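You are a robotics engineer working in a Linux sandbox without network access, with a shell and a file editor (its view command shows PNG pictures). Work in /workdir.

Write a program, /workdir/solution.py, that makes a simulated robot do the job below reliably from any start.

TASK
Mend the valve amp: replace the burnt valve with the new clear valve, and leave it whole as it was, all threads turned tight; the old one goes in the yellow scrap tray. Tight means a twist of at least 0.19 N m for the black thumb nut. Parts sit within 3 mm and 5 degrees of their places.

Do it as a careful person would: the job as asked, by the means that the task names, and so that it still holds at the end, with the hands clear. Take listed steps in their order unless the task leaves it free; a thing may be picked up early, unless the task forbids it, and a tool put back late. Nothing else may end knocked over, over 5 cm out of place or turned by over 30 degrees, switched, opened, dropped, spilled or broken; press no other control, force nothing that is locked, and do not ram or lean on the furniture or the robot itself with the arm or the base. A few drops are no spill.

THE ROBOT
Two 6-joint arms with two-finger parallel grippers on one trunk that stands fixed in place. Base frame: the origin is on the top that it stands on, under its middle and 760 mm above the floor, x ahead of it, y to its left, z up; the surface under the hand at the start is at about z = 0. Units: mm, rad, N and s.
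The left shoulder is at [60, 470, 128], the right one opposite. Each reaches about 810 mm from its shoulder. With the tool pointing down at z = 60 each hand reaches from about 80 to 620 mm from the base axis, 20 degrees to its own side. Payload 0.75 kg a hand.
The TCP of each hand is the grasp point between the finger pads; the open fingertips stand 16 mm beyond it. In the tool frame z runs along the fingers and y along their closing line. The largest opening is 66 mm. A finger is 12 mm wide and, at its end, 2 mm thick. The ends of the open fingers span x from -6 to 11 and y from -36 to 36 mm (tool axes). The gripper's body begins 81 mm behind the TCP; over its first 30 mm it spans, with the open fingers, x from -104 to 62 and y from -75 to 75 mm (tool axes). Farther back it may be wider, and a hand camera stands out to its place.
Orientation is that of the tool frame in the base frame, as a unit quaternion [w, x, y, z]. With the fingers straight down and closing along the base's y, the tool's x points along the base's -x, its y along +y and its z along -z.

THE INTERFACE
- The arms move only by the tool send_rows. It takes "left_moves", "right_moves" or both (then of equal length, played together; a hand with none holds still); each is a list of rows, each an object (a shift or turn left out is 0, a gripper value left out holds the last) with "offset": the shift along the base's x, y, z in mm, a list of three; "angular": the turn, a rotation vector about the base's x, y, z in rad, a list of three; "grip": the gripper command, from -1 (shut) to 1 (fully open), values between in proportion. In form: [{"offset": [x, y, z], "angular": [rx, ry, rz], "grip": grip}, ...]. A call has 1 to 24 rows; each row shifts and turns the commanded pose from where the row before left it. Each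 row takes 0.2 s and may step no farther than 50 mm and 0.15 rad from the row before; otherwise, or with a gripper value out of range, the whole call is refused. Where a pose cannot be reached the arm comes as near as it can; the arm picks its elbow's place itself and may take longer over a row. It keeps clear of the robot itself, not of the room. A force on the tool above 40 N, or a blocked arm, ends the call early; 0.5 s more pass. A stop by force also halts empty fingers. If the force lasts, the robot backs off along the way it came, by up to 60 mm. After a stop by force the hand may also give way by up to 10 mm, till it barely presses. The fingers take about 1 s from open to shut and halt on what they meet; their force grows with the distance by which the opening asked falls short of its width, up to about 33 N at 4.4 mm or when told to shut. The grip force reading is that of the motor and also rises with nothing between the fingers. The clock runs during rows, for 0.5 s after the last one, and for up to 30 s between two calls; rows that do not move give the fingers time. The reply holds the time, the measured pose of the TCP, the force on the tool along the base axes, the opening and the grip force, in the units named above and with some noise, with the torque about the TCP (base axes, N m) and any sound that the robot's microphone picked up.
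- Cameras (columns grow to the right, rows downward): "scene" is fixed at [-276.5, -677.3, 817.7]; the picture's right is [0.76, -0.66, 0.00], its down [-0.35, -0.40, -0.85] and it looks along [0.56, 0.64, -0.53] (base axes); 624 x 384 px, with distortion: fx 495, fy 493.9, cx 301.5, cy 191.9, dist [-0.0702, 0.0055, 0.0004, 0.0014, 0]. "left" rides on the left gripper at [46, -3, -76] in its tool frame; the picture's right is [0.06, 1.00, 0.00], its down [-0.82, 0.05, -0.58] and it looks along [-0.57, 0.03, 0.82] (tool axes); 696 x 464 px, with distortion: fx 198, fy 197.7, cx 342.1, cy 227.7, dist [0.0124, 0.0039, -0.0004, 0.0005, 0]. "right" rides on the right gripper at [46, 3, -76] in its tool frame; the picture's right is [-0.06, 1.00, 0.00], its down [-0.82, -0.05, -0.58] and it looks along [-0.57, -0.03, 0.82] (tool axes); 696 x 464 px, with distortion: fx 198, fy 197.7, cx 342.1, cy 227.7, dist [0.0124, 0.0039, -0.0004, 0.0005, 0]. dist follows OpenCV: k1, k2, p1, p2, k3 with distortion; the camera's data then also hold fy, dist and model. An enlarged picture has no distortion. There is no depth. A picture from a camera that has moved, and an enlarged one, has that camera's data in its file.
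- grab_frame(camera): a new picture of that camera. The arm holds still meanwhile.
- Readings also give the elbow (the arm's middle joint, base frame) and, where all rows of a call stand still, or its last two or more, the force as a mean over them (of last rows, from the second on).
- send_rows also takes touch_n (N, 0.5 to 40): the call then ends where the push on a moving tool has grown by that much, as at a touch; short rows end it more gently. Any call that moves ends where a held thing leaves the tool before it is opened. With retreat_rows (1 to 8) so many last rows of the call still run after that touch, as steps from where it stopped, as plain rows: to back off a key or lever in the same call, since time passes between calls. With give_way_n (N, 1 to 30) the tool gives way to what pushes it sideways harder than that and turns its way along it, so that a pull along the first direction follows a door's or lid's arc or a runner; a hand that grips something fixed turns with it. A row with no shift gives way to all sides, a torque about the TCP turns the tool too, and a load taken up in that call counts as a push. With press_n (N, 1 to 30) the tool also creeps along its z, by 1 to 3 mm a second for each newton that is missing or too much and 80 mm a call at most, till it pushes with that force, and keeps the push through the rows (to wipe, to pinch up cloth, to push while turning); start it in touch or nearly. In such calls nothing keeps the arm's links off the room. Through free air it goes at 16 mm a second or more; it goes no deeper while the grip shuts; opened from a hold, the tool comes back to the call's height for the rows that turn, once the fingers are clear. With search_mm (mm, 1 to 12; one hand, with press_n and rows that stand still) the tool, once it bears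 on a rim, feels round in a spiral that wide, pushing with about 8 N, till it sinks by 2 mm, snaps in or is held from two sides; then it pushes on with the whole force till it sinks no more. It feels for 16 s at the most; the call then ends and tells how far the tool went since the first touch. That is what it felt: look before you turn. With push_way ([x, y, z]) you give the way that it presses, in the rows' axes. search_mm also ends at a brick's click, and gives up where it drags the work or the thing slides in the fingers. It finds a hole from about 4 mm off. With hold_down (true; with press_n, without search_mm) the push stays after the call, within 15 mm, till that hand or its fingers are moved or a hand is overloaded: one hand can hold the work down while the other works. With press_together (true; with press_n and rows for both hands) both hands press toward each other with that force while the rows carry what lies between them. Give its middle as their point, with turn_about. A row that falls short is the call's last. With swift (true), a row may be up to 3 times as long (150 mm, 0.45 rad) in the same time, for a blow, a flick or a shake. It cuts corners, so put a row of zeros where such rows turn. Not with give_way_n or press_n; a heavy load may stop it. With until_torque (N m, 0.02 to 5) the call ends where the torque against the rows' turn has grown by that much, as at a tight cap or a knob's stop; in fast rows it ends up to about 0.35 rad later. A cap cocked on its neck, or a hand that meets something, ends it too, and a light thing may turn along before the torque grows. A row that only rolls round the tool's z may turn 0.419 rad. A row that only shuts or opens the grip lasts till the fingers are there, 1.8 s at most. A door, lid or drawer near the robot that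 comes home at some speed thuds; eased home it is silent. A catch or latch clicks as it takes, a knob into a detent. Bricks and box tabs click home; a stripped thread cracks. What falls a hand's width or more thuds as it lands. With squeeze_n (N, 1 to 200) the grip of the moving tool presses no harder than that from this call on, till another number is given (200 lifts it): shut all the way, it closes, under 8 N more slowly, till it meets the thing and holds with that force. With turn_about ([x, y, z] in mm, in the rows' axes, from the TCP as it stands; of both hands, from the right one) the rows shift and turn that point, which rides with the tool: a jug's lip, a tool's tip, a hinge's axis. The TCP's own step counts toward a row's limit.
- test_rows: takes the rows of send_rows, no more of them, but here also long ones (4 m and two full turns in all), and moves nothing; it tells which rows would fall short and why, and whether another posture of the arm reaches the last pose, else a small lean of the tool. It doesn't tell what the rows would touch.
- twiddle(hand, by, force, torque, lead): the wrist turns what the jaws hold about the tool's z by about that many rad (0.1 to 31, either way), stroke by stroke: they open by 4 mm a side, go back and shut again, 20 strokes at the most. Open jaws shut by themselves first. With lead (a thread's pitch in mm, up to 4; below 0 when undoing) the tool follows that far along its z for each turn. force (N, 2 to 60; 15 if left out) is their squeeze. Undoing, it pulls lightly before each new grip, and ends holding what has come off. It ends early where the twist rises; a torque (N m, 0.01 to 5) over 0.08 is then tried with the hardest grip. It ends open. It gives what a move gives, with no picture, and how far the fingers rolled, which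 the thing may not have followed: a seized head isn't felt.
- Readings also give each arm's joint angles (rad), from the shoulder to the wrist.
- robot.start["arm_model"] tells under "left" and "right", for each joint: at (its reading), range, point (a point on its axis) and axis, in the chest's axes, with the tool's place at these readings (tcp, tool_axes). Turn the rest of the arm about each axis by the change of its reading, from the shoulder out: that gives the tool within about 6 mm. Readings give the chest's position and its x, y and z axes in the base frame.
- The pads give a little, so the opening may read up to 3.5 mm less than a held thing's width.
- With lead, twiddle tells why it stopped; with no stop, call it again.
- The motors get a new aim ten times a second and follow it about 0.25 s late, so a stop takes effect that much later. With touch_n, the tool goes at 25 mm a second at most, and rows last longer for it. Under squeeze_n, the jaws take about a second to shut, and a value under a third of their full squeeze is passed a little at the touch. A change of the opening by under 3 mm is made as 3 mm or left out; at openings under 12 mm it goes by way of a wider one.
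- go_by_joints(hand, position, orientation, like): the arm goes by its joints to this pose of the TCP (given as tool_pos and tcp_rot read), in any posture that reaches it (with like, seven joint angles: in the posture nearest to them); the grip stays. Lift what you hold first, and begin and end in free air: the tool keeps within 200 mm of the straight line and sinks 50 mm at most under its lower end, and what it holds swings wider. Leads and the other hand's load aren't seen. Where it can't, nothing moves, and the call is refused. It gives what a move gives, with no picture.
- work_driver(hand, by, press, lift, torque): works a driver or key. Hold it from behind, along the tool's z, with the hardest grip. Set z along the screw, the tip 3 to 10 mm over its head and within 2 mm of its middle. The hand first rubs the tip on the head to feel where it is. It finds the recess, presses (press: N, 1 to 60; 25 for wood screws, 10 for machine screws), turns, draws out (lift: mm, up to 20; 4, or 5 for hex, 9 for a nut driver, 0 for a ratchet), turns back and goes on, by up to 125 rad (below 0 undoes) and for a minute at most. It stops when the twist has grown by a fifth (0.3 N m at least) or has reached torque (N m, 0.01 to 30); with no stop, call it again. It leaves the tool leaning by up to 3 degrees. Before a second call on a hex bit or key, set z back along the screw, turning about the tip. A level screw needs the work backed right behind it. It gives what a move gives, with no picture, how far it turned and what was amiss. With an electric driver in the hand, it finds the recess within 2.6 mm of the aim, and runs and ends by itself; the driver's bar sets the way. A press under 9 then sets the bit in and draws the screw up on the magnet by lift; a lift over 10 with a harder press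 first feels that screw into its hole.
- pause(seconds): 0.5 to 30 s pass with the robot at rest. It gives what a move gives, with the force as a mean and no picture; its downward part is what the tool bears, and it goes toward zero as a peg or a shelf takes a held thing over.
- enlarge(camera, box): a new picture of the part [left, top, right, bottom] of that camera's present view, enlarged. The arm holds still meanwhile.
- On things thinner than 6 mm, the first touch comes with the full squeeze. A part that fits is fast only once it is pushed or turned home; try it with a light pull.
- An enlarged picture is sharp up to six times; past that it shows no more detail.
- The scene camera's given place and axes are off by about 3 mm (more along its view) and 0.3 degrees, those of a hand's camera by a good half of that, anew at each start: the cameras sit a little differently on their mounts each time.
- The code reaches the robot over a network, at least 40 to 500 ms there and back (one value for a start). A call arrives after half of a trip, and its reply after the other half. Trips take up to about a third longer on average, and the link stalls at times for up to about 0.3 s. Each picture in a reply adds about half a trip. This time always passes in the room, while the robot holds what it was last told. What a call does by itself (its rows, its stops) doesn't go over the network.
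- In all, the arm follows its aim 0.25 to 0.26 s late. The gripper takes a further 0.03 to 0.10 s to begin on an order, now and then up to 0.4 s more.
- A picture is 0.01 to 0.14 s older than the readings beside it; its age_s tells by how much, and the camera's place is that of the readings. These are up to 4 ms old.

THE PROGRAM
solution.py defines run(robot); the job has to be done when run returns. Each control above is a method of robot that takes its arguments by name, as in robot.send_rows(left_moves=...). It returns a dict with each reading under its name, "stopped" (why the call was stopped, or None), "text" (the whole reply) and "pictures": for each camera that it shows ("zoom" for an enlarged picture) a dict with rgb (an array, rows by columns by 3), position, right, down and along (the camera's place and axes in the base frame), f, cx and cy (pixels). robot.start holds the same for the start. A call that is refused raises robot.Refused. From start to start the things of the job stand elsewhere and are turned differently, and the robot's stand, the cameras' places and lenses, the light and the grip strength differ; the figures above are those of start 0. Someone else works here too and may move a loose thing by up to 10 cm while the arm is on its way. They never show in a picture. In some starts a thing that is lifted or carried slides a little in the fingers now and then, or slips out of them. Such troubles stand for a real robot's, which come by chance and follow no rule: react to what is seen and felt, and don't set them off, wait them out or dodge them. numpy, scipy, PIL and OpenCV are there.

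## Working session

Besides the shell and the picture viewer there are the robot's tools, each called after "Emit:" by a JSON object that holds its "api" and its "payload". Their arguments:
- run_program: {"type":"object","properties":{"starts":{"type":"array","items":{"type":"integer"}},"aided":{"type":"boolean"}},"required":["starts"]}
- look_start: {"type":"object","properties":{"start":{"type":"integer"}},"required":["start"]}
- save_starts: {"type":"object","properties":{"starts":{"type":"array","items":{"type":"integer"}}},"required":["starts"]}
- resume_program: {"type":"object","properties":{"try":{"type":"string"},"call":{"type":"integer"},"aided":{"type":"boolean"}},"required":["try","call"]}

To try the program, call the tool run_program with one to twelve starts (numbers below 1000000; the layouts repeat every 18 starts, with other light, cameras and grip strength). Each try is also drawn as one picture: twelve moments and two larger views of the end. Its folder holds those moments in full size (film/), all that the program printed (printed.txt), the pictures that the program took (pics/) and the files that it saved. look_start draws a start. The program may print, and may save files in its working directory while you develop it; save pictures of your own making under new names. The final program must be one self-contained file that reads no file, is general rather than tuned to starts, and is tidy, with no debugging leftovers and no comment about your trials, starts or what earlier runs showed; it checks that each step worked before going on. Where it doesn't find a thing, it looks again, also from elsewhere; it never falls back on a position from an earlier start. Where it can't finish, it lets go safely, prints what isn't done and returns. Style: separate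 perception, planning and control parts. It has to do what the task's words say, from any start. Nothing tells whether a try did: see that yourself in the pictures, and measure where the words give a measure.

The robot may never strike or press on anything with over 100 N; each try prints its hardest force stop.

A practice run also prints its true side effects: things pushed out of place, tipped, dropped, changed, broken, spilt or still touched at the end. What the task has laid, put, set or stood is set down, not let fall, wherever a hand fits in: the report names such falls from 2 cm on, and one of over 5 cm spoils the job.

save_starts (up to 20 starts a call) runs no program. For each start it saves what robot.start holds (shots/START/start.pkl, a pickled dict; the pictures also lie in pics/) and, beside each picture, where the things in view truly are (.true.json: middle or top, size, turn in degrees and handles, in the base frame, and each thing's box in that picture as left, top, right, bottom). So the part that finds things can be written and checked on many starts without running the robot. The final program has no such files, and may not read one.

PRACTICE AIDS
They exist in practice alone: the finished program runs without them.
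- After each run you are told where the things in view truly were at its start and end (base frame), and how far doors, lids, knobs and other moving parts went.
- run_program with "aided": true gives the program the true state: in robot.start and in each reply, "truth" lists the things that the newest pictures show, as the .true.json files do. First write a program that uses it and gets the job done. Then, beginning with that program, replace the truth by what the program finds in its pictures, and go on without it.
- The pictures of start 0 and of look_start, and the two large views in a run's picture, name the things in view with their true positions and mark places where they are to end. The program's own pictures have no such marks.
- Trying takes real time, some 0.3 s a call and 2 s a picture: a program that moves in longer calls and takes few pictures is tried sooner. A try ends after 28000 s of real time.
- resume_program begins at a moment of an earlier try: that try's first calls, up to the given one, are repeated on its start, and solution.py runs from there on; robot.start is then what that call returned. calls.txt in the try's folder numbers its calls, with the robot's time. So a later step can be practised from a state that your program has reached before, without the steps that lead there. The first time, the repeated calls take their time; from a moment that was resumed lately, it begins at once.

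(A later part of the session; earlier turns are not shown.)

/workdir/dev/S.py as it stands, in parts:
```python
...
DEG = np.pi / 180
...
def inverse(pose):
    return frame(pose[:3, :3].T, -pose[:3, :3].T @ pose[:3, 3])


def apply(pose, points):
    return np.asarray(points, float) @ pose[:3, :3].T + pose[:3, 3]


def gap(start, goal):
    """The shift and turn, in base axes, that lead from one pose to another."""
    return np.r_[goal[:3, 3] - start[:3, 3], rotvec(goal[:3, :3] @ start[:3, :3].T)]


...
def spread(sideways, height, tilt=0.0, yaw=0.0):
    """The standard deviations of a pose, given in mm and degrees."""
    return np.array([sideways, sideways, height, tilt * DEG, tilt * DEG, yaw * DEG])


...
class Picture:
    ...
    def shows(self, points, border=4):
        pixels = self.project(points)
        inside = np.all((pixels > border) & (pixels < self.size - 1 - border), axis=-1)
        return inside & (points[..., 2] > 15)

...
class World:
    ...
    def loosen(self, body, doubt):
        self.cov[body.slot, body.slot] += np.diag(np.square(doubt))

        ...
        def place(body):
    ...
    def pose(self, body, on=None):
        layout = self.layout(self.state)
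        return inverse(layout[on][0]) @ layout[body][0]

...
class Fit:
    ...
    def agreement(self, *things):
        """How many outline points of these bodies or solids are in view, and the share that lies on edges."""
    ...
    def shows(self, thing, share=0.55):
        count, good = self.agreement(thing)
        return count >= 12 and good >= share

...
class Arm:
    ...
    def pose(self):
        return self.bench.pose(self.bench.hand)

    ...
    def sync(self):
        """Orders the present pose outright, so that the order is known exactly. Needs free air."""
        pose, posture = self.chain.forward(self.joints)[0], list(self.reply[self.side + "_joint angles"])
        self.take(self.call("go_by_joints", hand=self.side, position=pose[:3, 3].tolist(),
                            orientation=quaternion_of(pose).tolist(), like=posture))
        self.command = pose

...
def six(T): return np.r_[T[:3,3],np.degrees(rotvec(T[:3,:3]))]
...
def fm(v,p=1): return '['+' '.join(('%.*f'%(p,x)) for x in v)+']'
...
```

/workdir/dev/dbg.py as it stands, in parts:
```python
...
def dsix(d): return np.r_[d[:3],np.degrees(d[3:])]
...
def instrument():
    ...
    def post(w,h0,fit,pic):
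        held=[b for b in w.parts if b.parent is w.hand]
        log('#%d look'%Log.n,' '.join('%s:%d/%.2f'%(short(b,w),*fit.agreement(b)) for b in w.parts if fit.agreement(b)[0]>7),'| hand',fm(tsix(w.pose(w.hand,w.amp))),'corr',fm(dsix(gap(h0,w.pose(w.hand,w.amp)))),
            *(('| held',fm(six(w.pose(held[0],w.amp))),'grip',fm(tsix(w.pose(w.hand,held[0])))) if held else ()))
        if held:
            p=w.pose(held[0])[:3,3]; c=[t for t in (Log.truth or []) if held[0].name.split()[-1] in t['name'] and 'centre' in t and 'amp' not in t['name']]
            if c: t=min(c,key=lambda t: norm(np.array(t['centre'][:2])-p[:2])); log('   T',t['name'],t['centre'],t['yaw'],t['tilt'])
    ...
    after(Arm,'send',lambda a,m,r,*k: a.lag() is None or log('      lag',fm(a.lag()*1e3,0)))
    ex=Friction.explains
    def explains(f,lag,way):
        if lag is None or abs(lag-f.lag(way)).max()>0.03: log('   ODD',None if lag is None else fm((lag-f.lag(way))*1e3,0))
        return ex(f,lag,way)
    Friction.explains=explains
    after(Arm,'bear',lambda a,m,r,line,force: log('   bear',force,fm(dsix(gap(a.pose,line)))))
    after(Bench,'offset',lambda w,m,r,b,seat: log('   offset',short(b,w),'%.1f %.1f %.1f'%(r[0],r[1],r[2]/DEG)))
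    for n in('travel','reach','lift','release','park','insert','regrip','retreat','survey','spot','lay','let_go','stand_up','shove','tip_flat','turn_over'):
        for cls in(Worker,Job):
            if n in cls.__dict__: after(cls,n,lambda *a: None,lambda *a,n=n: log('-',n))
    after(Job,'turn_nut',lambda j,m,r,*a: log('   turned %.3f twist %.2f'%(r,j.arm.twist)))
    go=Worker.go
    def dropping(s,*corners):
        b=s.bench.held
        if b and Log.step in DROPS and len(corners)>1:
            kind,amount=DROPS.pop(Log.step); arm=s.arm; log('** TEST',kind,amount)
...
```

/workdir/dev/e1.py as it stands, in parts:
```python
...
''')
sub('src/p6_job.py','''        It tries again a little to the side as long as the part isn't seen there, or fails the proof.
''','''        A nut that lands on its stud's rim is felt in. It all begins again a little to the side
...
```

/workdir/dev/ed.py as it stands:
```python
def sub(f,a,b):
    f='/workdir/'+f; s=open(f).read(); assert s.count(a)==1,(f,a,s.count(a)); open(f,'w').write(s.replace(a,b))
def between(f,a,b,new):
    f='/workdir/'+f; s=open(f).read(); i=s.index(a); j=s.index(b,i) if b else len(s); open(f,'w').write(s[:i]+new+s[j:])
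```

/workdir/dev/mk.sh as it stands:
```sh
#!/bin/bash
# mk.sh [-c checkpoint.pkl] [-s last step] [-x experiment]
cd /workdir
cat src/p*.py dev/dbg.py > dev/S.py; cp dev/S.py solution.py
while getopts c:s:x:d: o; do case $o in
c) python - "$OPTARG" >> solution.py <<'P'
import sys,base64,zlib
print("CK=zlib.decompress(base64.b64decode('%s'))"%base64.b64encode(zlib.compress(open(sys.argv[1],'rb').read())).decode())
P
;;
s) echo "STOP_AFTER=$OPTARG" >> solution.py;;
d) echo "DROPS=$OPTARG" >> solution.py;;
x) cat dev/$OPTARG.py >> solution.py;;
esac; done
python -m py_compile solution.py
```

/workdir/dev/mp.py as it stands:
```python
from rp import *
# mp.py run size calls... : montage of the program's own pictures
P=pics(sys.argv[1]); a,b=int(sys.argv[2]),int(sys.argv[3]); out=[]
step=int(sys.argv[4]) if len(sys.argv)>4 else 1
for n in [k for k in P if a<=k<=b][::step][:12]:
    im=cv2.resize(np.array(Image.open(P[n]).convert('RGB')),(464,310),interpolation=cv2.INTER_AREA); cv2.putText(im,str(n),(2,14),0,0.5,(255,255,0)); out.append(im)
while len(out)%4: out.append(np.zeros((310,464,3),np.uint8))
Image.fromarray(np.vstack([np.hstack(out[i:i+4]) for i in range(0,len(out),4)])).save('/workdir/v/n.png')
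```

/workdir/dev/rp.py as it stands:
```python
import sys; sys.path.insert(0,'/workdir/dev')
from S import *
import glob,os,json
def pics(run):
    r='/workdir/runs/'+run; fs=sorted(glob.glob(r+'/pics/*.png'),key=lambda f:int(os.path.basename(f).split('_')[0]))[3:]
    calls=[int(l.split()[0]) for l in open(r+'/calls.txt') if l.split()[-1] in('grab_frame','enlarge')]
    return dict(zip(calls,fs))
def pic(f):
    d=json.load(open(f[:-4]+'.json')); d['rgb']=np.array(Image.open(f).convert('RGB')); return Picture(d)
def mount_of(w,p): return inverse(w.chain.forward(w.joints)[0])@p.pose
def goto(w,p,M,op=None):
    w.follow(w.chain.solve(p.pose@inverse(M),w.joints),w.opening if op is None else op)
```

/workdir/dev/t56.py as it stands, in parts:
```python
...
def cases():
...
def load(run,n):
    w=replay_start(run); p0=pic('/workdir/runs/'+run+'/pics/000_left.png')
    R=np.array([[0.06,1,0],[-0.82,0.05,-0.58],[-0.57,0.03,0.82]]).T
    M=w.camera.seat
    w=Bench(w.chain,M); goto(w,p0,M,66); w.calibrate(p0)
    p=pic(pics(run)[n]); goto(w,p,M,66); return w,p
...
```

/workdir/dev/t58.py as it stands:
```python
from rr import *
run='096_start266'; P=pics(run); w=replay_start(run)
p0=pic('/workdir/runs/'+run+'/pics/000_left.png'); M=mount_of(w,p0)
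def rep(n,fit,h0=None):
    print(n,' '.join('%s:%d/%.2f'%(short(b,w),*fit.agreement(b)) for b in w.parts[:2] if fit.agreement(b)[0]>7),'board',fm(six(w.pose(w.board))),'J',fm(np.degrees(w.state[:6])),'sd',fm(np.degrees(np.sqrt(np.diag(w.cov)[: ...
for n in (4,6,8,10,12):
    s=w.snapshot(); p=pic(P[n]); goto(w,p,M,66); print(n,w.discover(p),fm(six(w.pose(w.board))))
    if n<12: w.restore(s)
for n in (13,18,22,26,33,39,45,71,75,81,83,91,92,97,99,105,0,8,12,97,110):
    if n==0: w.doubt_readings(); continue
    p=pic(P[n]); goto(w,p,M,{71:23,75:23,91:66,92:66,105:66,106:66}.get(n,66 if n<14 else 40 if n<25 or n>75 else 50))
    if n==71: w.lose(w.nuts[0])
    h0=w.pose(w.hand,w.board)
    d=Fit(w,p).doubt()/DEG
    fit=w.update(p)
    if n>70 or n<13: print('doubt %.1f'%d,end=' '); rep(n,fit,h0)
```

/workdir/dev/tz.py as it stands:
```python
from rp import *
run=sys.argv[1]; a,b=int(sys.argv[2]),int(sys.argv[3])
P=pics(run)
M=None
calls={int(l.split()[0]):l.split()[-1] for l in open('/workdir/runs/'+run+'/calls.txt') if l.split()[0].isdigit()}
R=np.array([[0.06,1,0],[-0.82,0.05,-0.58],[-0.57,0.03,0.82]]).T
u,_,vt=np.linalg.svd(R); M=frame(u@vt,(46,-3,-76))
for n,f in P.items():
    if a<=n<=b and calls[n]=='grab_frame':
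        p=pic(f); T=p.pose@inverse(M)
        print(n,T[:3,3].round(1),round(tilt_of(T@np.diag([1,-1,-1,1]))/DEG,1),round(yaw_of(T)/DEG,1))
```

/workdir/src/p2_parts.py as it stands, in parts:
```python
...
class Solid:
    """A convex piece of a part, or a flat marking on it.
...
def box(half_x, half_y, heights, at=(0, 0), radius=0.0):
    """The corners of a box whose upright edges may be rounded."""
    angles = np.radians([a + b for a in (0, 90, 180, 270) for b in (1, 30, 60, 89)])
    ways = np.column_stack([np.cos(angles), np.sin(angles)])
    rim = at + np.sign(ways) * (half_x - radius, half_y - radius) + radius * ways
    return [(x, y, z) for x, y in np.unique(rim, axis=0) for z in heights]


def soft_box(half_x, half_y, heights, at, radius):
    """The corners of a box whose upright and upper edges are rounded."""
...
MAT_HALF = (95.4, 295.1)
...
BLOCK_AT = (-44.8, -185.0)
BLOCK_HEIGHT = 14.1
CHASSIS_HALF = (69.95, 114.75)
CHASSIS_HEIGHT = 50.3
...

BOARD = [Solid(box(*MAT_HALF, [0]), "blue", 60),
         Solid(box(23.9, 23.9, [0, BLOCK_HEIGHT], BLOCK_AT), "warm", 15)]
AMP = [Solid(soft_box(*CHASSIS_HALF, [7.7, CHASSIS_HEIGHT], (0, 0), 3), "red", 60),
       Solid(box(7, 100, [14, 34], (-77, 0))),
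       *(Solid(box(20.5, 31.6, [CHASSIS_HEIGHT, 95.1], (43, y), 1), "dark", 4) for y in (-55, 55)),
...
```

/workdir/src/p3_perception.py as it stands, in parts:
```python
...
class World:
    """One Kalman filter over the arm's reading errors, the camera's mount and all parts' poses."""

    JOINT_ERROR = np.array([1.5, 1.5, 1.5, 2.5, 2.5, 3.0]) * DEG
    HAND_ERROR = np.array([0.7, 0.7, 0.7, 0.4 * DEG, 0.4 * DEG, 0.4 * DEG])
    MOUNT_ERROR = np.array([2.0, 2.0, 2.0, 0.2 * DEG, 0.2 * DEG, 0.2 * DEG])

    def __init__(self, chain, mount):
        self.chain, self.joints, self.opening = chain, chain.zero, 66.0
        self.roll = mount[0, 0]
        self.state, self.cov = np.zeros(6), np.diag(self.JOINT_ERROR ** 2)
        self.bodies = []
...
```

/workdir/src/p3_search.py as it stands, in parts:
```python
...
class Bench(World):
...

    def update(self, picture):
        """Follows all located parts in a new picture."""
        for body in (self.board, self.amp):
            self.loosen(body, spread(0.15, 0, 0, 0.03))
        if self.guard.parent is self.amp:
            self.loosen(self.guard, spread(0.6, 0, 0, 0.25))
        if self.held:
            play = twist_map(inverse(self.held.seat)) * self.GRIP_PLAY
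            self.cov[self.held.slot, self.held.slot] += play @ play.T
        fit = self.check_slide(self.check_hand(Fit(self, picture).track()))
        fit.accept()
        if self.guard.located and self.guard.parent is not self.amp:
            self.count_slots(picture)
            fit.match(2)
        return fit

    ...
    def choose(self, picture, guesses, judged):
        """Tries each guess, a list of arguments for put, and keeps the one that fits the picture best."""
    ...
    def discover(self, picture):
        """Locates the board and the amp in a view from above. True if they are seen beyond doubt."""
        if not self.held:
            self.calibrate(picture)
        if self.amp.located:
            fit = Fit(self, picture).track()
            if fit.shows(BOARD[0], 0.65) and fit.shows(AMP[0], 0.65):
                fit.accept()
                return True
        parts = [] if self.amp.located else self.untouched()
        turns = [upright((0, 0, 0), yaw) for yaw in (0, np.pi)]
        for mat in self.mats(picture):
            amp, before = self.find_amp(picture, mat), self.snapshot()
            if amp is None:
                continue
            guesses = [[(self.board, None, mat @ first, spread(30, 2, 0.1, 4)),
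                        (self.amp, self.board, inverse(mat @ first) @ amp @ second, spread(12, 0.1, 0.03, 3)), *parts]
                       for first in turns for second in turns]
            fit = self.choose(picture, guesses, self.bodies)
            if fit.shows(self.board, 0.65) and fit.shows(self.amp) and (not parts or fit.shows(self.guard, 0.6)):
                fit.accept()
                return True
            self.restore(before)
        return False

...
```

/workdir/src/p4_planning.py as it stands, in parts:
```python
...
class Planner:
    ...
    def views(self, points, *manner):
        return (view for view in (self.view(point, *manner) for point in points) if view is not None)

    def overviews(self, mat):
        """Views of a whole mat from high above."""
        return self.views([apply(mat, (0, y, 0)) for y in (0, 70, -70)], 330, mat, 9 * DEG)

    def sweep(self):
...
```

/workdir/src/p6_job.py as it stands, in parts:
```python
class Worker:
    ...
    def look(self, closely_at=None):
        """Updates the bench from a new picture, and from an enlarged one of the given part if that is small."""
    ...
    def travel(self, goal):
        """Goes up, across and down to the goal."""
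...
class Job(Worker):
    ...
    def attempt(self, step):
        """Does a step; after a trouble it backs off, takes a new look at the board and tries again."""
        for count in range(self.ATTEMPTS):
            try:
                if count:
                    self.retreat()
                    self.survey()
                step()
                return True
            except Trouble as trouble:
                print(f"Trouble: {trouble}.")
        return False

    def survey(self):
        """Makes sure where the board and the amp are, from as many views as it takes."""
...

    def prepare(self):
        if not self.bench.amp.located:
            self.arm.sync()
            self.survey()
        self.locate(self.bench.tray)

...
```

```bash
cd /workdir/dev && python - <<'E'
from ed import *
f='src/p3_search.py'
sub(f,'''            guesses = [[(self.board, None, mat @ first, spread(30, 2, 0.1, 4)),
                        (self.amp, self.board, inverse(mat @ first) @ amp @ second, spread(12, 0.1, 0.03, 3)), *parts]
                       for first in turns for second in turns]
            fit = self.choose(picture, guesses, self.bodies)
            if fit.shows(self.board, 0.65) and fit.shows(self.amp) and (not parts or fit.shows(self.guard, 0.6)):
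''','''            boards = [mat @ turn for turn in turns if parts or (inverse(self.pose(self.board)) @ mat @ turn)[0, 0] >= 0]
            guesses = [[(self.board, None, board, spread(30, 2, 0.1, 4)),
                        (self.amp, self.board, inverse(board) @ amp @ turn, spread(12, 0.1, 0.03, 3)), *parts]
                       for board in boards for turn in turns]
            fit = self.choose(picture, guesses, [self.amp, BLOCK, self.spare])
            right_way_round = not parts or fit.agreement(BLOCK, self.spare)[1] > 0.3
            if fit.shows(MAT, 0.65) and fit.shows(self.amp) and right_way_round:
''')
sub(f,"if fit.shows(BOARD[0], 0.65) and fit.shows(AMP[0], 0.65):","if fit.shows(MAT, 0.65) and fit.shows(CHASSIS, 0.65):")
sub(f,'''    def update(self, picture):
''','''    def doubt_readings(self):
        """Lets the next pictures overrule what was learnt of the arm's reading errors and the board's place."""
        self.cov[:6, :6] += np.diag(self.JOINT_ERROR / 2) ** 2
        self.loosen(self.board, spread(8, 1, 0, 2))

    def update(self, picture):
''')
f='src/p2_parts.py'
sub(f,'''BOARD = [Solid(box(*MAT_HALF, [0]), "blue", 60),
         Solid(box(23.9, 23.9, [0, BLOCK_HEIGHT], BLOCK_AT), "warm", 15)]
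AMP = [Solid(soft_box(*CHASSIS_HALF, [7.7, CHASSIS_HEIGHT], (0, 0), 3), "red", 60),
''','''MAT = Solid(box(*MAT_HALF, [0]), "blue", 60)
BLOCK = Solid(box(23.9, 23.9, [0, BLOCK_HEIGHT], BLOCK_AT), "warm", 15)
BOARD = [MAT, BLOCK]
CHASSIS = Solid(soft_box(*CHASSIS_HALF, [7.7, CHASSIS_HEIGHT], (0, 0), 3), "red", 60)
AMP = [CHASSIS,
''')
f='src/p4_planning.py'
sub(f,'''    def overviews(self, mat):
        """Views of a whole mat from high above."""
        return self.views([apply(mat, (0, y, 0)) for y in (0, 70, -70)], 330, mat, 9 * DEG)
''','''    def overviews(self, mat, places=(0, 70, -70)):
        """Views of a whole mat from high above these places along it."""
        return self.views([apply(mat, (0, y, 0)) for y in places], 330, mat, 9 * DEG)
''')
f='src/p6_job.py'
sub(f,'''                    self.survey()
                step()
''','''                    self.survey()
                if count > 1:
                    self.take_bearings()
                step()
''')
sub(f,'''    def prepare(self):
        if not self.bench.amp.located:
            self.arm.sync()
            self.survey()
''','''    def take_bearings(self):
        """Looks at the board from over either end, which tells the arm's reading errors from the board's own turn."""
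        self.bench.doubt_readings()
        for view in self.planner.overviews(self.bench.pose(self.bench.board), (120, -100)):
            self.travel(view)
            self.look()

    def prepare(self):
        if not self.bench.amp.located:
            self.arm.sync()
            self.survey()
        self.take_bearings()
''')
E
bash mks.sh; python t58.py | cut -c1-210
cat > t59.py <<'E'
from t56 import *
def one(c):
    w,p=load(*c); r=w.discover(p)
    return c,r,six(w.pose(w.board)),six(w.pose(w.amp,w.board))
if __name__=='__main__':
    with Pool(2) as pool: R=pool.map(one,cases())
    for c,r,b,a in R:
        if not r or abs(b[5])>7 or norm(a)>3: print(c,r,fm(b),fm(a))
    print(len(R),np.percentile([b[5] for c,r,b,a in R if r],[0,5,50,95,100]))
E
export OMP_NUM_THREADS=1 OPENBLAS_NUM_THREADS=1; python t59.py; cat ../runs/096_start259/printed.txt; python tz.py 096_start259 0 60; python mp.py 096_start259 0 40
```

```text
4 True [270.5 147.9 11.3 0.0 0.0 -5.2]
6 True [268.4 149.7 11.2 0.0 0.0 -5.2]
8 True [263.3 152.9 11.2 0.0 0.0 -5.3]
10 True [269.0 148.8 11.2 0.0 0.0 -5.1]
12 True [275.5 151.7 11.3 0.0 0.0 -3.6]
doubt 1.2 71 board:68/0.90 amp:94/0.62 board [274.8 148.4 11.4 0.0 0.0 -2.6] J [-0.1 0.3 0.0 0.1 -1.6 2.0] sd [1.3 0.7 0.9 0.2 0.4 1.5] corr [0.0 -0.3 -0.1 0.0 0.1 0.1]
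doubt 5.8 75 board:52/0.15 board [274.7 149.5 11.8 0.0 0.0 -2.8] J [-0.1 0.0 0.3 0.1 -1.6 1.8] sd [1.3 0.4 0.6 0.2 0.4 1.5] corr [-1.9 -0.9 -0.9 -0.0 0.0 0.1]
doubt 4.9 81 board:72/0.14 board [273.5 150.2 11.8 0.0 0.0 -2.3] J [-0.1 -0.1 0.5 0.1 -1.6 2.4] sd [1.3 0.4 0.6 0.2 0.4 1.3] corr [3.0 -0.3 -0.4 -0.1 0.0 0.1]
doubt 4.5 83 board:66/1.00 board [263.8 146.5 11.3 -0.0 0.1 -1.0] J [0.9 0.2 0.1 0.3 -1.5 4.6] sd [1.1 0.3 0.4 0.2 0.4 0.3] corr [16.3 0.1 1.8 -0.4 -0.3 0.1]
doubt 1.3 91 board:89/0.85 amp:98/0.83 board [263.7 146.5 11.3 -0.0 0.1 -1.0] J [0.9 0.2 0.1 0.3 -1.4 4.6] sd [1.1 0.3 0.4 0.2 0.3 0.3] corr [-0.1 0.1 0.3 0.1 -0.0 -0.1]
doubt 1.2 92 board:89/0.85 amp:98/0.83 board [263.7 146.5 11.4 -0.0 0.1 -1.0] J [0.9 0.2 0.1 0.3 -1.4 4.6] sd [1.1 0.3 0.4 0.2 0.3 0.3] corr [-0.1 0.0 0.1 -0.0 -0.0 -0.0]
doubt 1.6 97 board:44/1.00 board [263.8 146.5 11.3 -0.0 0.1 -1.0] J [0.9 0.2 -0.0 0.4 -1.4 4.6] sd [1.1 0.2 0.4 0.2 0.3 0.3] corr [0.6 -0.4 0.5 -0.2 -0.1 0.2]
doubt 1.2 99 board:44/1.00 board [263.8 146.6 11.3 -0.0 0.1 -1.0] J [0.9 0.3 -0.0 0.4 -1.4 4.6] sd [1.1 0.2 0.4 0.2 0.3 0.3] corr [0.0 -0.0 0.0 0.0 0.0 0.0]
doubt 1.2 105 board:80/0.90 amp:99/0.82 board [263.8 146.5 11.4 -0.0 0.1 -1.0] J [0.9 0.3 -0.0 0.4 -1.3 4.6] sd [1.1 0.2 0.4 0.2 0.3 0.3] corr [-0.2 0.1 0.0 0.1 -0.1 -0.1]
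doubt 6.0 8 board:96/0.84 amp:98/0.96 board [264.5 147.0 11.5 -0.0 0.1 -1.0] J [0.9 0.2 -0.1 0.2 -1.3 4.6] sd [1.3 0.6 0.6 0.4 0.5 1.3] corr [-0.7 -0.2 0.7 0.0 -0.2 -0.1]
doubt 1.8 12 board:96/0.79 amp:73/0.88 board [265.1 146.3 11.5 -0.0 0.1 -0.9] J [0.9 0.4 -0.3 0.2 -1.3 4.6] sd [1.3 0.4 0.5 0.3 0.4 0.6] corr [-0.5 0.2 -0.8 0.1 -0.1 -0.0]
doubt 2.3 97 board:44/1.00 board [264.4 146.5 11.5 -0.0 0.1 -0.9] J [0.9 0.3 -0.2 0.4 -1.2 4.7] sd [1.3 0.3 0.5 0.3 0.4 0.5] corr [-0.1 -0.6 -0.1 -0.2 0.1 0.4]
doubt 1.4 110 board:45/1.00 board [264.4 146.5 11.5 -0.0 0.1 -0.9] J [0.9 0.3 -0.2 0.4 -1.2 4.7] sd [1.3 0.3 0.5 0.3 0.4 0.5] corr [0.0 0.0 -0.0 0.0 -0.0 0.0]
('083_start240', 4) False [0.0 0.0 0.0 0.0 0.0 0.0] [0.0 0.0 0.0 0.0 0.0 0.0]
('096_start266', 12) True [275.5 152.6 11.3 0.0 0.0 -3.6] [0.3 -3.0 0.0 0.0 0.0 -0.1]
107 [-5.26 -5.13 -0.68  5.41  6.15]
Trouble: the amp is not where it should be.
Thumb nut 1 is tight at 0.38 N m.
Thumb nut 2 is tight at 0.37 N m.
The amp is mended.
4 [218.  147.2 321.3] 1.4 -3.3
5 [218.  147.2 321.3] 1.4 -3.3
8 [236.9  61.3 205.7] 1.6 -59.9
12 [239.6  64.6 172.4] 1.9 -60.2
15 [239.5  62.2 171.4] 2.5 131.8
23 [240.9  61.7 173. ] 2.2 132.1
29 [241.   62.4 175.4] 2.1 132.8
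37 [242.1  60.3 174.4] 2.2 132.0
46 [241.6  61.5 176.3] 2.5 132.7
53 [242.2  60.2 178.3] 2.2 132.6
```

View /workdir/v/n.png

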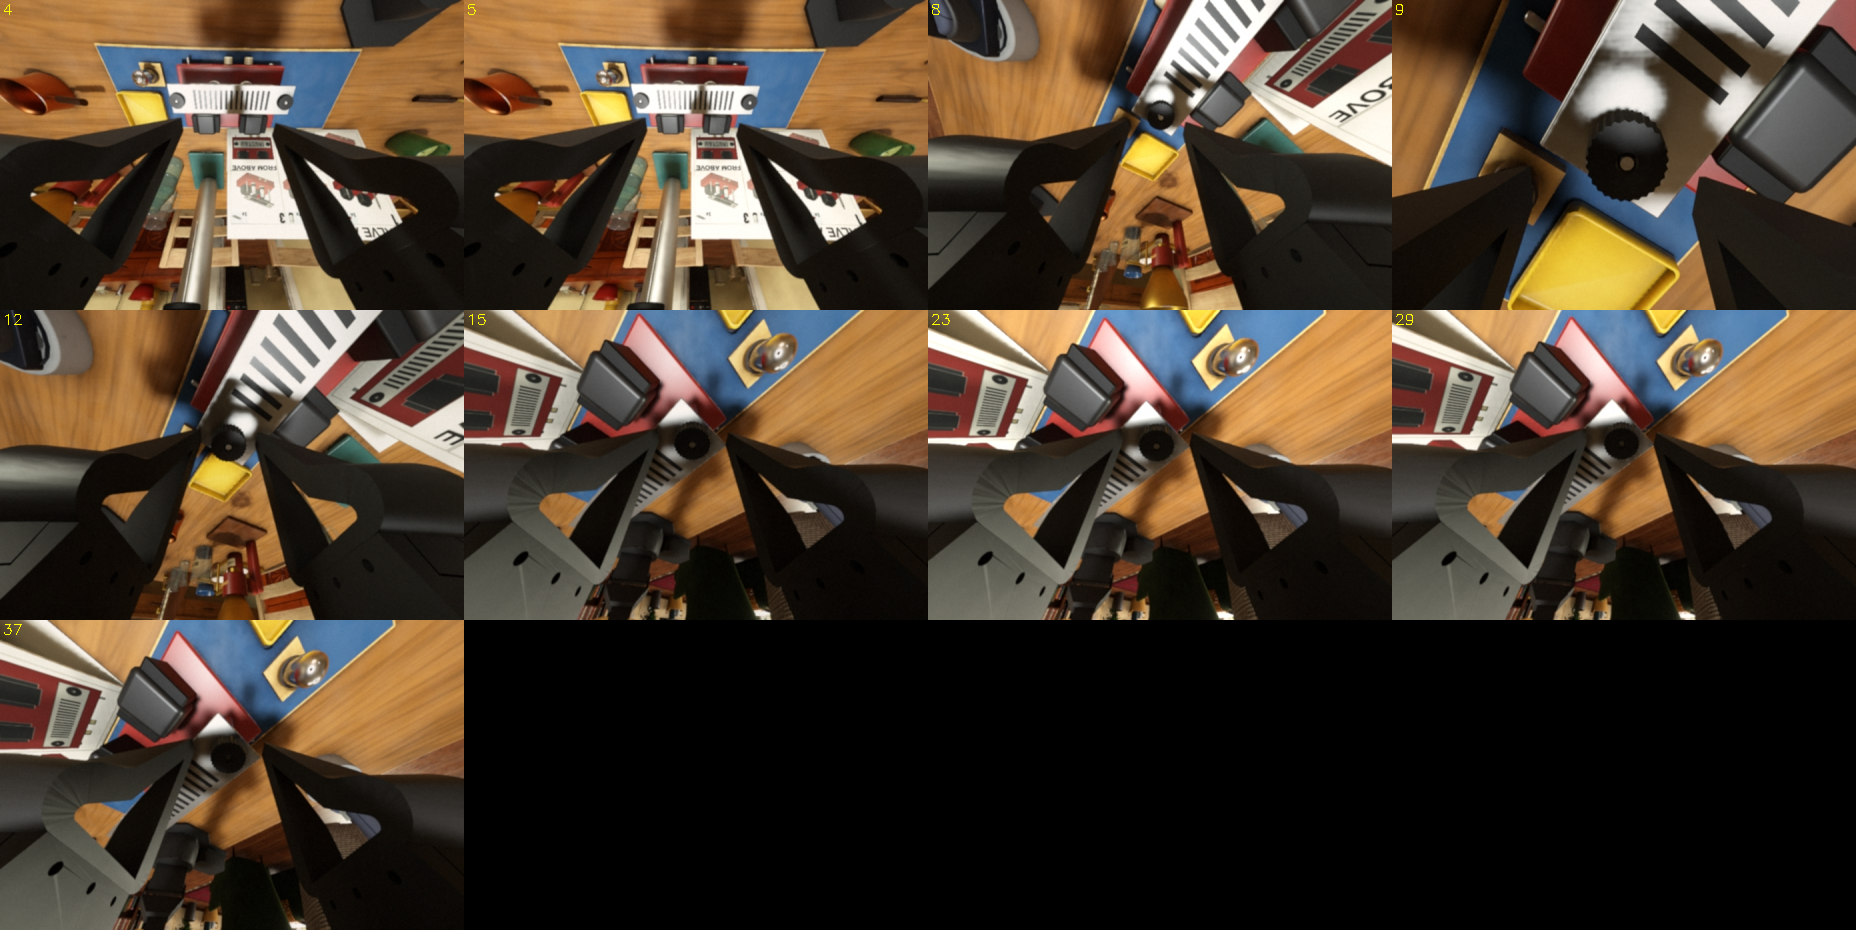

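```bash
cd /workdir/dev && python tz.py 096_start259 60 900 | awk '{printf "%s | ", $0} NR%3==0 {print ""}'; python tz.py 083_start240 0 14
```

```text
61 [240.6  62.2 177.3] 2.8 132.0 | 68 [241.8  60.2 216. ] 2.2 97.2 | 72 [229.2 421.1  69.5] 1.4 -21.4 | 
78 [233.8 414.9  67.2] 1.3 -22.6 | 82 [236.9 243.8 200.8] 2.7 -44.1 | 86 [236.7 244.9 173.4] 2.2 -45.1 | 
90 [240.4 244.5 170.9] 2.5 146.7 | 99 [240.6 243.3 172.2] 2.4 147.0 | 106 [240.1 243.4 173. ] 2.6 147.0 | 
112 [241.  243.8 173.7] 2.4 147.9 | 120 [240.6 244.  174.4] 2.6 147.5 | 127 [240.4 244.2 175.2] 2.7 147.2 | 
134 [239.4 244.7 177.3] 2.9 147.8 | 145 [236.3 245.7 211.6] 2.8 113.1 | 149 [271.5 420.6  66.9] 1.7 -6.3 | 
155 [271.9 417.1  64.1] 1.8 -6.7 | 159 [240.7 152.9 190.3] 2.5 -90.3 | 162 [239.1 157.  158.1] 1.9 -89.8 | 
168 [238.3 155.4 198.9] 1.9 -90.2 | 172 [261.6 341.7  67.1] 0.0 1.0 | 178 [263.9 341.6  71.8] 0.8 0.2 | 
180 [240.3 156.1 211.7] 2.7 -0.2 | 185 [237.4 120.1 180.2] 2.0 -59.9 | 189 [240.6 118.7 126.1] 2.3 -59.7 | 
204 [239.1 120.5 178.8] 3.1 -60.3 | 206 [304.3 -63.4 204.1] 19.0 -66.5 | 208 [ 309.1 -101.9  113.9] 19.6 -96.1 | 
214 [308.8 -99.7 139.7] 22.6 -96.5 | 217 [220.3 -29.6 132. ] 2.3 -60.2 | 221 [222.8 -27.5  81.3] 2.1 -59.6 | 
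226 [221.3 -28.8 110.4] 2.3 -60.3 | 228 [239.3 120.1 165.7] 2.1 -60.1 | 231 [239.7 119.2 143.6] 2.1 -59.6 | 
235 [239.4 119.5 137. ] 2.8 -59.6 | 243 [239.8 119.4 128. ] 2.6 -59.6 | 247 [239.8 120.  187.6] 2.4 -59.9 | 
251 [261.  341.5  66.6] 2.1 0.5 | 254 [261.6 342.6  29.3] 1.4 0.6 | 258 [263.7 340.6  55.1] 1.5 0.1 | 
262 [239.1 156.3 191.3] 2.8 -89.9 | 264 [239.7 155.6 179.4] 1.8 -89.9 | 272 [239.9 157.  156.4] 1.6 -89.6 | 
276 [240.4 156.1 196.3] 1.5 -89.9 | 279 [229.3 417.1  64.1] 2.1 -14.3 | 283 [231.8 418.2  32. ] 1.7 -14.0 | 
287 [235.1 417.7  61. ] 1.1 -14.2 | 289 [240.2  66.4 202.3] 2.9 -59.6 | 292 [241.6  62.2 187.6] 2.1 -60.2 | 
302 [240.   63.9 177.9] 2.1 -60.0 | 308 [241.1  61.4 214.3] 1.7 -60.4 | 312 [241.1  64.9 171.5] 2.4 -60.0 | 
319 [240.1  60.5 176.9] 1.9 97.5 | 328 [239.5  61.2 175.9] 2.5 97.4 | 336 [239.9  62.6 176.1] 2.3 97.7 | 
343 [237.7  63.  173.6] 2.8 97.0 | 350 [247.5 160.9 334.2] 1.7 -0.9 | 353 [234.   63.3 202.5] 2.8 -61.2 | 
357 [236.2  65.7 173.3] 2.2 -61.0 | 362 [235.9  62.4 177.3] 2.3 97.4 | 369 [236.8  62.  175.1] 2.4 97.2 | 
378 [235.3  63.  173.8] 2.7 97.0 | 384 [233.9  63.9 173.8] 2.9 48.9 | 416 [233.6  63.5 173.5] 3.1 48.5 | 
449 [237.4  64.4 208.6] 2.2 -170.2 | 455 [272.7 418.   64.1] 2.2 -15.2 | 459 [272.8 418.8  31.9] 1.9 -13.8 | 
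465 [274.3 418.3  63.2] 1.2 -14.3 | 467 [237.2 248.3 206. ] 2.5 -46.3 | 470 [236.9 248.7 190.4] 2.5 -46.3 | 
477 [236.9 248.7 178.1] 2.2 -46.0 | 483 [236.1 248.4 215.5] 2.3 -46.4 | 487 [237.3 248.  177.5] 2.3 -46.2 | 
490 [239.  246.5 175.9] 2.7 114.0 | 499 [237.9 244.9 177.5] 2.8 113.0 | 505 [237.7 245.6 177.1] 2.9 112.7 | 
511 [237.3 245.8 176.4] 3.0 112.7 | 520 [238.4 245.  174.1] 2.1 113.4 | 526 [237.4 244.5 173.4] 2.2 112.9 | 
534 [237.3 244.1 172.7] 1.9 112.4 | 542 [237.1 245.5 171.1] 1.9 63.8 | 557 [237.2 247.7 206.1] 2.2 -13.1 | 
4 [258.7 488.2 327.9] 0.6 -14.8
8 [271.9 152.3 323.4] 1.2 5.8
9 [271.9 152.3 323.4] 1.2 5.8
14 [254.1  60.6 203.6] 1.6 -69.1
```

```bash
cd /workdir/dev && python mp.py 096_start259 312 390; sed -n '315,352p' ../runs/096_start259/calls.txt | tr '\n' ';'
```

```text
315 531.9 s send_rows;316 533.2 s send_rows;317 535.4 s send_rows;318 537.7 s send_rows;319 538.1 s grab_frame;320 539.7 s send_rows;321 541.0 s send_rows;322 542.3 s send_rows;323 543.7 s send_rows;324 546.0 s send_rows;325 549.8 s send_rows;326 551.1 s send_rows;327 554.8 s send_rows;328 555.2 s grab_frame;329 556.7 s send_rows;330 558.0 s send_rows;331 559.4 s send_rows;332 561.5 s send_rows;333 565.1 s send_rows;334 566.6 s send_rows;335 570.3 s send_rows;336 570.7 s grab_frame;337 572.2 s send_rows;338 573.5 s send_rows;339 575.8 s send_rows;340 579.4 s send_rows;341 580.9 s send_rows;342 584.7 s send_rows;343 585.1 s grab_frame;344 587.2 s send_rows;345 588.3 s go_by_joints;346 589.6 s send_rows;347 591.0 s send_rows;348 593.1 s send_rows;349 595.4 s send_rows;350 595.7 s grab_frame;351 600.1 s send_rows;352 601.9 s send_rows;
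```

View /workdir/v/n.png

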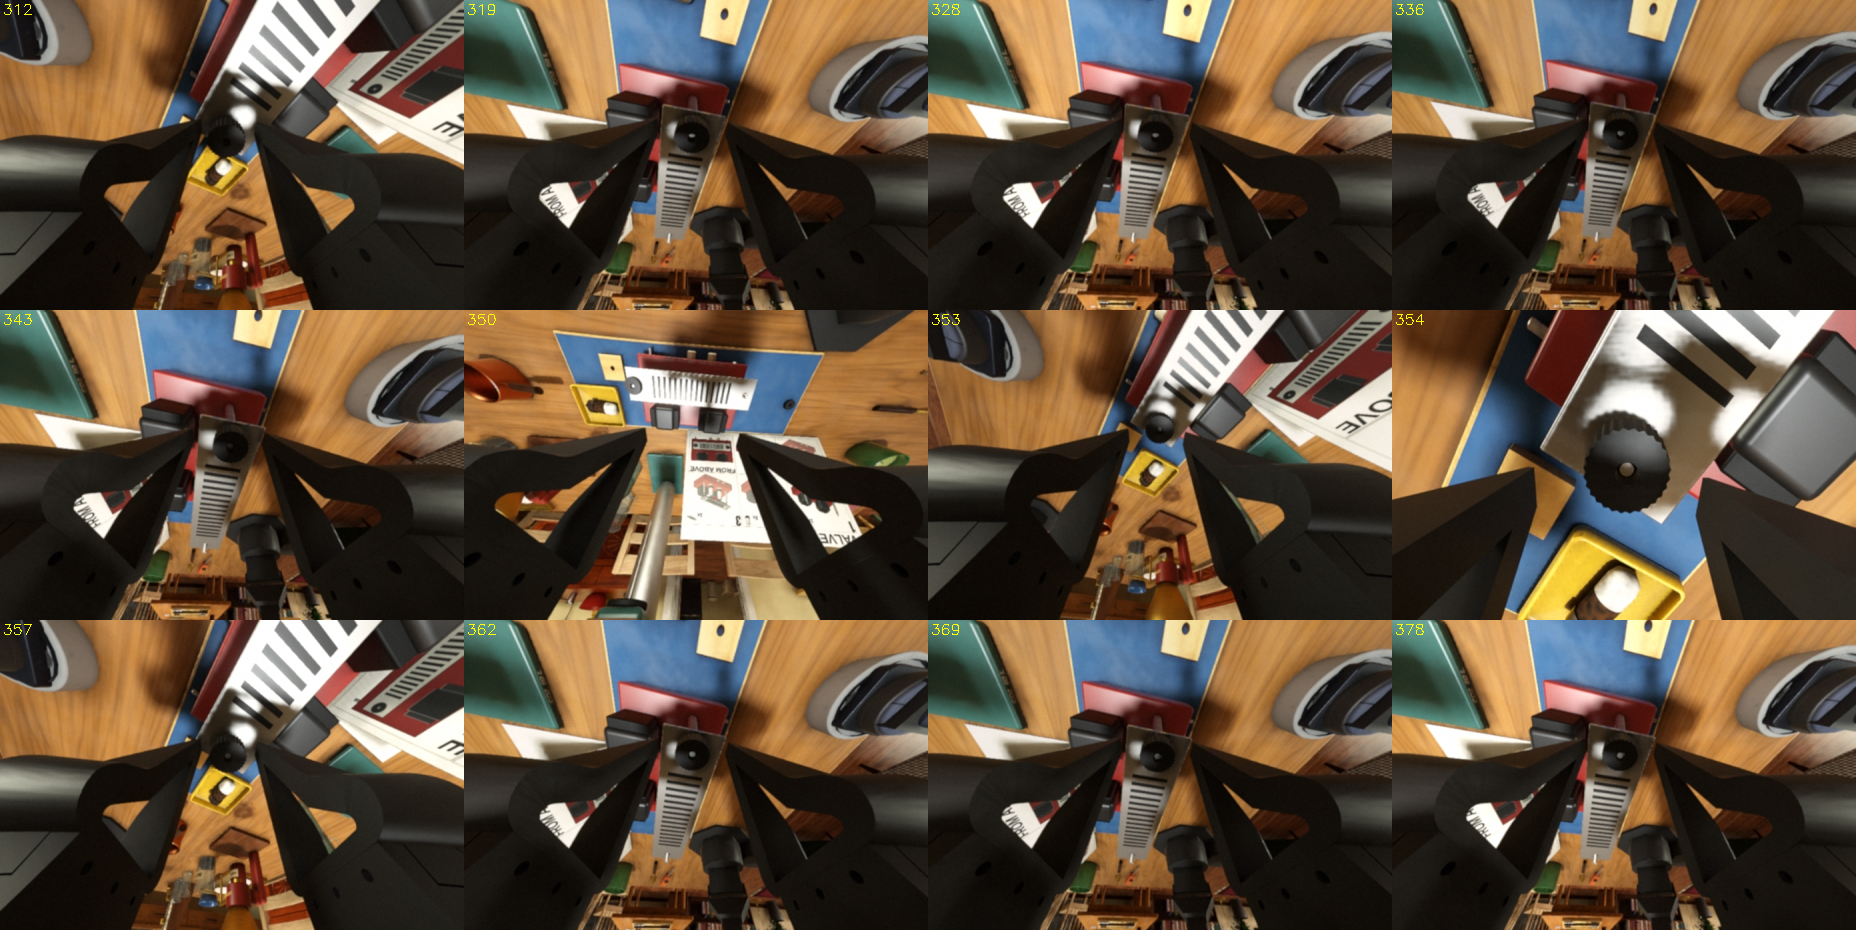

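```bash
cd /workdir/dev && python - <<'E'
from ed import *
sub('src/p3_perception.py',"np.array([1.5, 1.5, 1.5, 2.5, 2.5, 3.0]) * DEG","np.array([1.5, 1.5, 1.5, 2.5, 2.5, 4.0]) * DEG")
sub('dev/dbg.py',"for n in('travel','reach',","for n in('take_bearings','travel','reach',")
sub('dev/dbg.py',"'corr',fm(dsix(gap(h0,w.pose(w.hand,w.amp)))),","'corr',fm(dsix(gap(h0,w.pose(w.hand,w.amp)))),'J',fm(np.degrees(w.state[:6])),")
E
cd .. && bash dev/mk.sh -s 1
```

```text
(no output)
```

Emit:
{"api": "run_program", "payload": {"starts": [266,258,105]}}

```text
start 266: the program ran to its end; ended at 145 s after 89 calls; force stops 0; side effects: none; picture: runs/098_start266/film.png
truly, at the start (base frame, mm): red valve amp middle [258.0, 150.0, 88.0], turned -90.0 degrees; steel valve guard middle [240.0, 150.0, 146.0], turned -90.0 degrees; clear valve middle [240.0, 186.0, 103.0], turned -90.0 degrees; clear valve middle [220.0, -35.0, 54.0], turned -90.0 degrees; black thumb nut middle [240.0, 242.0, 158.0], turned -90.0 degrees; black thumb nut middle [240.0, 58.0, 158.0], turned -90.0 degrees; burnt valve middle [240.0, 114.0, 103.0], turned -90.0 degrees; amp scrap top [309.0, -82.0, 15.0], turned -90.0 degrees; valve amp leaflet middle [464.0, 356.0, 133.0], turned -90.0 degrees; music box lid middle [268.0, -630.0, 80.0], turned to -0.0 degrees (shut 0.0, open 100.0); coffee mill crank middle [490.0, -383.0, 101.0], turned to 0.0 degrees (shut 0.0, open 360.0); coffee bean jar middle [470.0, -470.0, 50.0], turned -90.0 degrees; coffee pot middle [270.0, -263.0, 45.0], turned 90.0 degrees; music box crank middle [280.0, -657.0, 40.0], turned to 0.0 degrees (shut 0.0, open 360.0); music box middle [270.0, -630.0, 38.0], turned -90.0 degrees; soda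 stand head middle [530.0, 70.0, 385.0], slid to 0.0 (shut 0.0, open 150.0)
truly, at the end (base frame, mm): red valve amp middle [258.0, 150.0, 88.0], turned -90.0 degrees; steel valve guard middle [240.0, 150.0, 146.0], turned -90.0 degrees; clear valve middle [240.0, 186.0, 103.0], turned -90.0 degrees; clear valve middle [220.0, -35.0, 54.0], turned -90.0 degrees; black thumb nut middle [240.0, 242.0, 158.0], turned -90.0 degrees; black thumb nut middle [225.0, 419.0, 17.0], turned -94.0 degrees; burnt valve middle [240.0, 114.0, 103.0], turned -90.0 degrees; amp scrap top [309.0, -82.0, 15.0], turned -90.0 degrees; valve amp leaflet middle [464.0, 356.0, 133.0], turned -90.0 degrees; repair work board middle [265.0, 150.0, 13.0], turned -90.0 degrees; music box lid middle [268.0, -630.0, 80.0], turned to -0.0 degrees (shut 0.0, open 100.0); coffee mill crank middle [490.0, -383.0, 101.0], turned to 0.0 degrees (shut 0.0, open 360.0); candle snuffer middle [277.0, 763.0, 23.0], turned -92.0 degrees; coffee bean jar middle [470.0, -470.0, 50.0], turned -90.0 degrees; coffee pot middle [270.0, -263.0, 45.0], turned 90.0 degrees; music box crank middle [280.0, -657.0, 40.0], turned to 0.0 degrees (shut 0.0, open 360.0)
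truly, parts that move: music box lid turns from 0 (shut) to 100 (open) degrees: -0 at the start, -0 to -0 on the way, -0 at the end; coffee mill crank turns from 0 (shut) to 360 (open) degrees: 0 at the start, 0 to 0 on the way, 0 at the end; music box crank turns from 0 (shut) to 360 (open) degrees: 0 at the start, 0 to 0 on the way, 0 at the end; soda stand head slides from 0 (shut) to 150 (open) mm: 0 at the start, 0 to 0 on the way, 0 at the end; soda siphon stand gas button slides from 0 (shut) to 6 (open) mm: -0 at the start, -0 to -0 on the way, -0 at the end

start 258: the program ran to its end; ended at 132 s after 93 calls; force stops 0; side effects: none; picture: runs/098_start258/film.png
truly, at the start (base frame, mm): red valve amp middle [258.0, 150.0, 88.0], turned -90.0 degrees; steel valve guard middle [240.0, 150.0, 146.0], turned -90.0 degrees; clear valve middle [240.0, 186.0, 103.0], turned -90.0 degrees; clear valve middle [220.0, -35.0, 54.0], turned -90.0 degrees; black thumb nut middle [240.0, 242.0, 158.0], turned -90.0 degrees; black thumb nut middle [240.0, 58.0, 158.0], turned -90.0 degrees; burnt valve middle [240.0, 114.0, 103.0], turned -90.0 degrees; amp scrap top [309.0, -82.0, 15.0], turned -90.0 degrees; music box lid middle [268.0, -630.0, 80.0], turned to -0.0 degrees (shut 0.0, open 100.0); valve amp leaflet middle [464.0, 356.0, 133.0], turned -90.0 degrees; coffee mill crank middle [490.0, -383.0, 101.0], turned to 0.0 degrees (shut 0.0, open 360.0); soda stand head middle [530.0, 70.0, 385.0], slid to 0.0 (shut 0.0, open 150.0); coffee bean jar middle [470.0, -470.0, 50.0], turned -90.0 degrees; soda siphon stand gas button middle [530.0, 70.0, 411.0], slid to -0.0 (shut 0.0, open 6.0); music box crank middle [280.0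, -657.0, 40.0], turned to 0.0 degrees (shut 0.0, open 360.0); music box middle [270.0, -630.0, 38.0], turned -90.0 degrees
truly, at the end (base frame, mm): red valve amp middle [258.0, 150.0, 88.0], turned -90.0 degrees; steel valve guard middle [240.0, 150.0, 146.0], turned -90.0 degrees; clear valve middle [240.0, 186.0, 103.0], turned -90.0 degrees; clear valve middle [220.0, -35.0, 54.0], turned -90.0 degrees; black thumb nut middle [240.0, 242.0, 158.0], turned -90.0 degrees; black thumb nut middle [224.0, 421.0, 17.0], turned -80.0 degrees; burnt valve middle [240.0, 114.0, 103.0], turned -90.0 degrees; amp scrap top [309.0, -82.0, 15.0], turned -90.0 degrees; valve amp leaflet middle [464.0, 356.0, 133.0], turned -90.0 degrees; repair work board middle [265.0, 150.0, 13.0], turned -90.0 degrees; music box lid middle [268.0, -630.0, 80.0], turned to -0.0 degrees (shut 0.0, open 100.0); coffee mill crank middle [490.0, -383.0, 101.0], turned to 0.0 degrees (shut 0.0, open 360.0); candle snuffer middle [277.0, 763.0, 23.0], turned -92.0 degrees; coffee bean jar middle [470.0, -470.0, 50.0], turned -90.0 degrees; music box crank middle [280.0, -657.0, 40.0], turned to 0.0 degrees (shut 0.0, open 360.0); music box middle [270.0, -630.0, 38.0], turned -90.0 degrees
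truly, parts that move: music box lid turns from 0 (shut) to 100 (open) degrees: -0 at the start, -0 to -0 on the way, -0 at the end; coffee mill crank turns from 0 (shut) to 360 (open) degrees: 0 at the start, 0 to 0 on the way, 0 at the end; soda stand head slides from 0 (shut) to 150 (open) mm: 0 at the start, 0 to 0 on the way, 0 at the end; soda siphon stand gas button slides from 0 (shut) to 6 (open) mm: -0 at the start, -0 to -0 on the way, -0 at the end; music box crank turns from 0 (shut) to 360 (open) degrees: 0 at the start, 0 to 0 on the way, 0 at the end

start 105: the program ran to its end; ended at 136 s after 88 calls; force stops 0; side effects: none; picture: runs/098_start105/film.png
truly, at the start (base frame, mm): red valve amp middle [258.0, 150.0, 88.0], turned -90.0 degrees; steel valve guard middle [240.0, 150.0, 146.0], turned -90.0 degrees; clear valve middle [240.0, 186.0, 103.0], turned -90.0 degrees; clear valve middle [220.0, -35.0, 54.0], turned -90.0 degrees; black thumb nut middle [240.0, 242.0, 158.0], turned -90.0 degrees; black thumb nut middle [240.0, 58.0, 158.0], turned -90.0 degrees; burnt valve middle [240.0, 114.0, 103.0], turned -90.0 degrees; amp scrap top [309.0, -82.0, 15.0], turned -90.0 degrees; valve amp leaflet middle [464.0, 356.0, 133.0], turned -90.0 degrees; music box lid middle [268.0, -630.0, 80.0], turned to -0.0 degrees (shut 0.0, open 100.0); coffee mill crank middle [490.0, -383.0, 101.0], turned to 0.0 degrees (shut 0.0, open 360.0); coffee bean jar middle [470.0, -470.0, 50.0], turned -90.0 degrees; soda stand head middle [530.0, 70.0, 385.0], slid to 0.0 (shut 0.0, open 150.0); music box crank middle [280.0, -657.0, 40.0], turned to 0.0 degrees (shut 0.0, open 360.0); music box middle [270.0, -630.0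, 38.0], turned -90.0 degrees; soda siphon stand gas button middle [530.0, 70.0, 411.0], slid to -0.0 (shut 0.0, open 6.0)
truly, at the end (base frame, mm): red valve amp middle [258.0, 150.0, 88.0], turned -90.0 degrees; steel valve guard middle [240.0, 150.0, 146.0], turned -90.0 degrees; clear valve middle [240.0, 186.0, 103.0], turned -90.0 degrees; clear valve middle [220.0, -35.0, 54.0], turned -90.0 degrees; black thumb nut middle [240.0, 242.0, 158.0], turned -90.0 degrees; black thumb nut middle [239.0, 421.0, 17.0], turned -79.0 degrees; burnt valve middle [240.0, 114.0, 103.0], turned -90.0 degrees; amp scrap top [309.0, -82.0, 15.0], turned -90.0 degrees; valve amp leaflet middle [464.0, 356.0, 133.0], turned -90.0 degrees; repair work board middle [265.0, 150.0, 13.0], turned -90.0 degrees; music box lid middle [268.0, -630.0, 80.0], turned to -0.0 degrees (shut 0.0, open 100.0); coffee mill crank middle [490.0, -383.0, 101.0], turned to 0.0 degrees (shut 0.0, open 360.0); candle snuffer middle [277.0, 763.0, 23.0], turned -92.0 degrees; coffee bean jar middle [470.0, -470.0, 50.0], turned -90.0 degrees; music box crank middle [280.0, -657.0, 40.0], turned to 0.0 degrees (shut 0.0, open 360.0); music box middle [270.0, -630.0, 38.0], turned -90.0 degrees
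truly, parts that move: music box lid turns from 0 (shut) to 100 (open) degrees: -0 at the start, -0 to -0 on the way, -0 at the end; coffee mill crank turns from 0 (shut) to 360 (open) degrees: 0 at the start, 0 to 0 on the way, 0 at the end; soda stand head slides from 0 (shut) to 150 (open) mm: 0 at the start, 0 to 0 on the way, 0 at the end; music box crank turns from 0 (shut) to 360 (open) degrees: 0 at the start, 0 to 0 on the way, 0 at the end; soda siphon stand gas button slides from 0 (shut) to 6 (open) mm: -0 at the start, -0 to -0 on the way, -0 at the end
```

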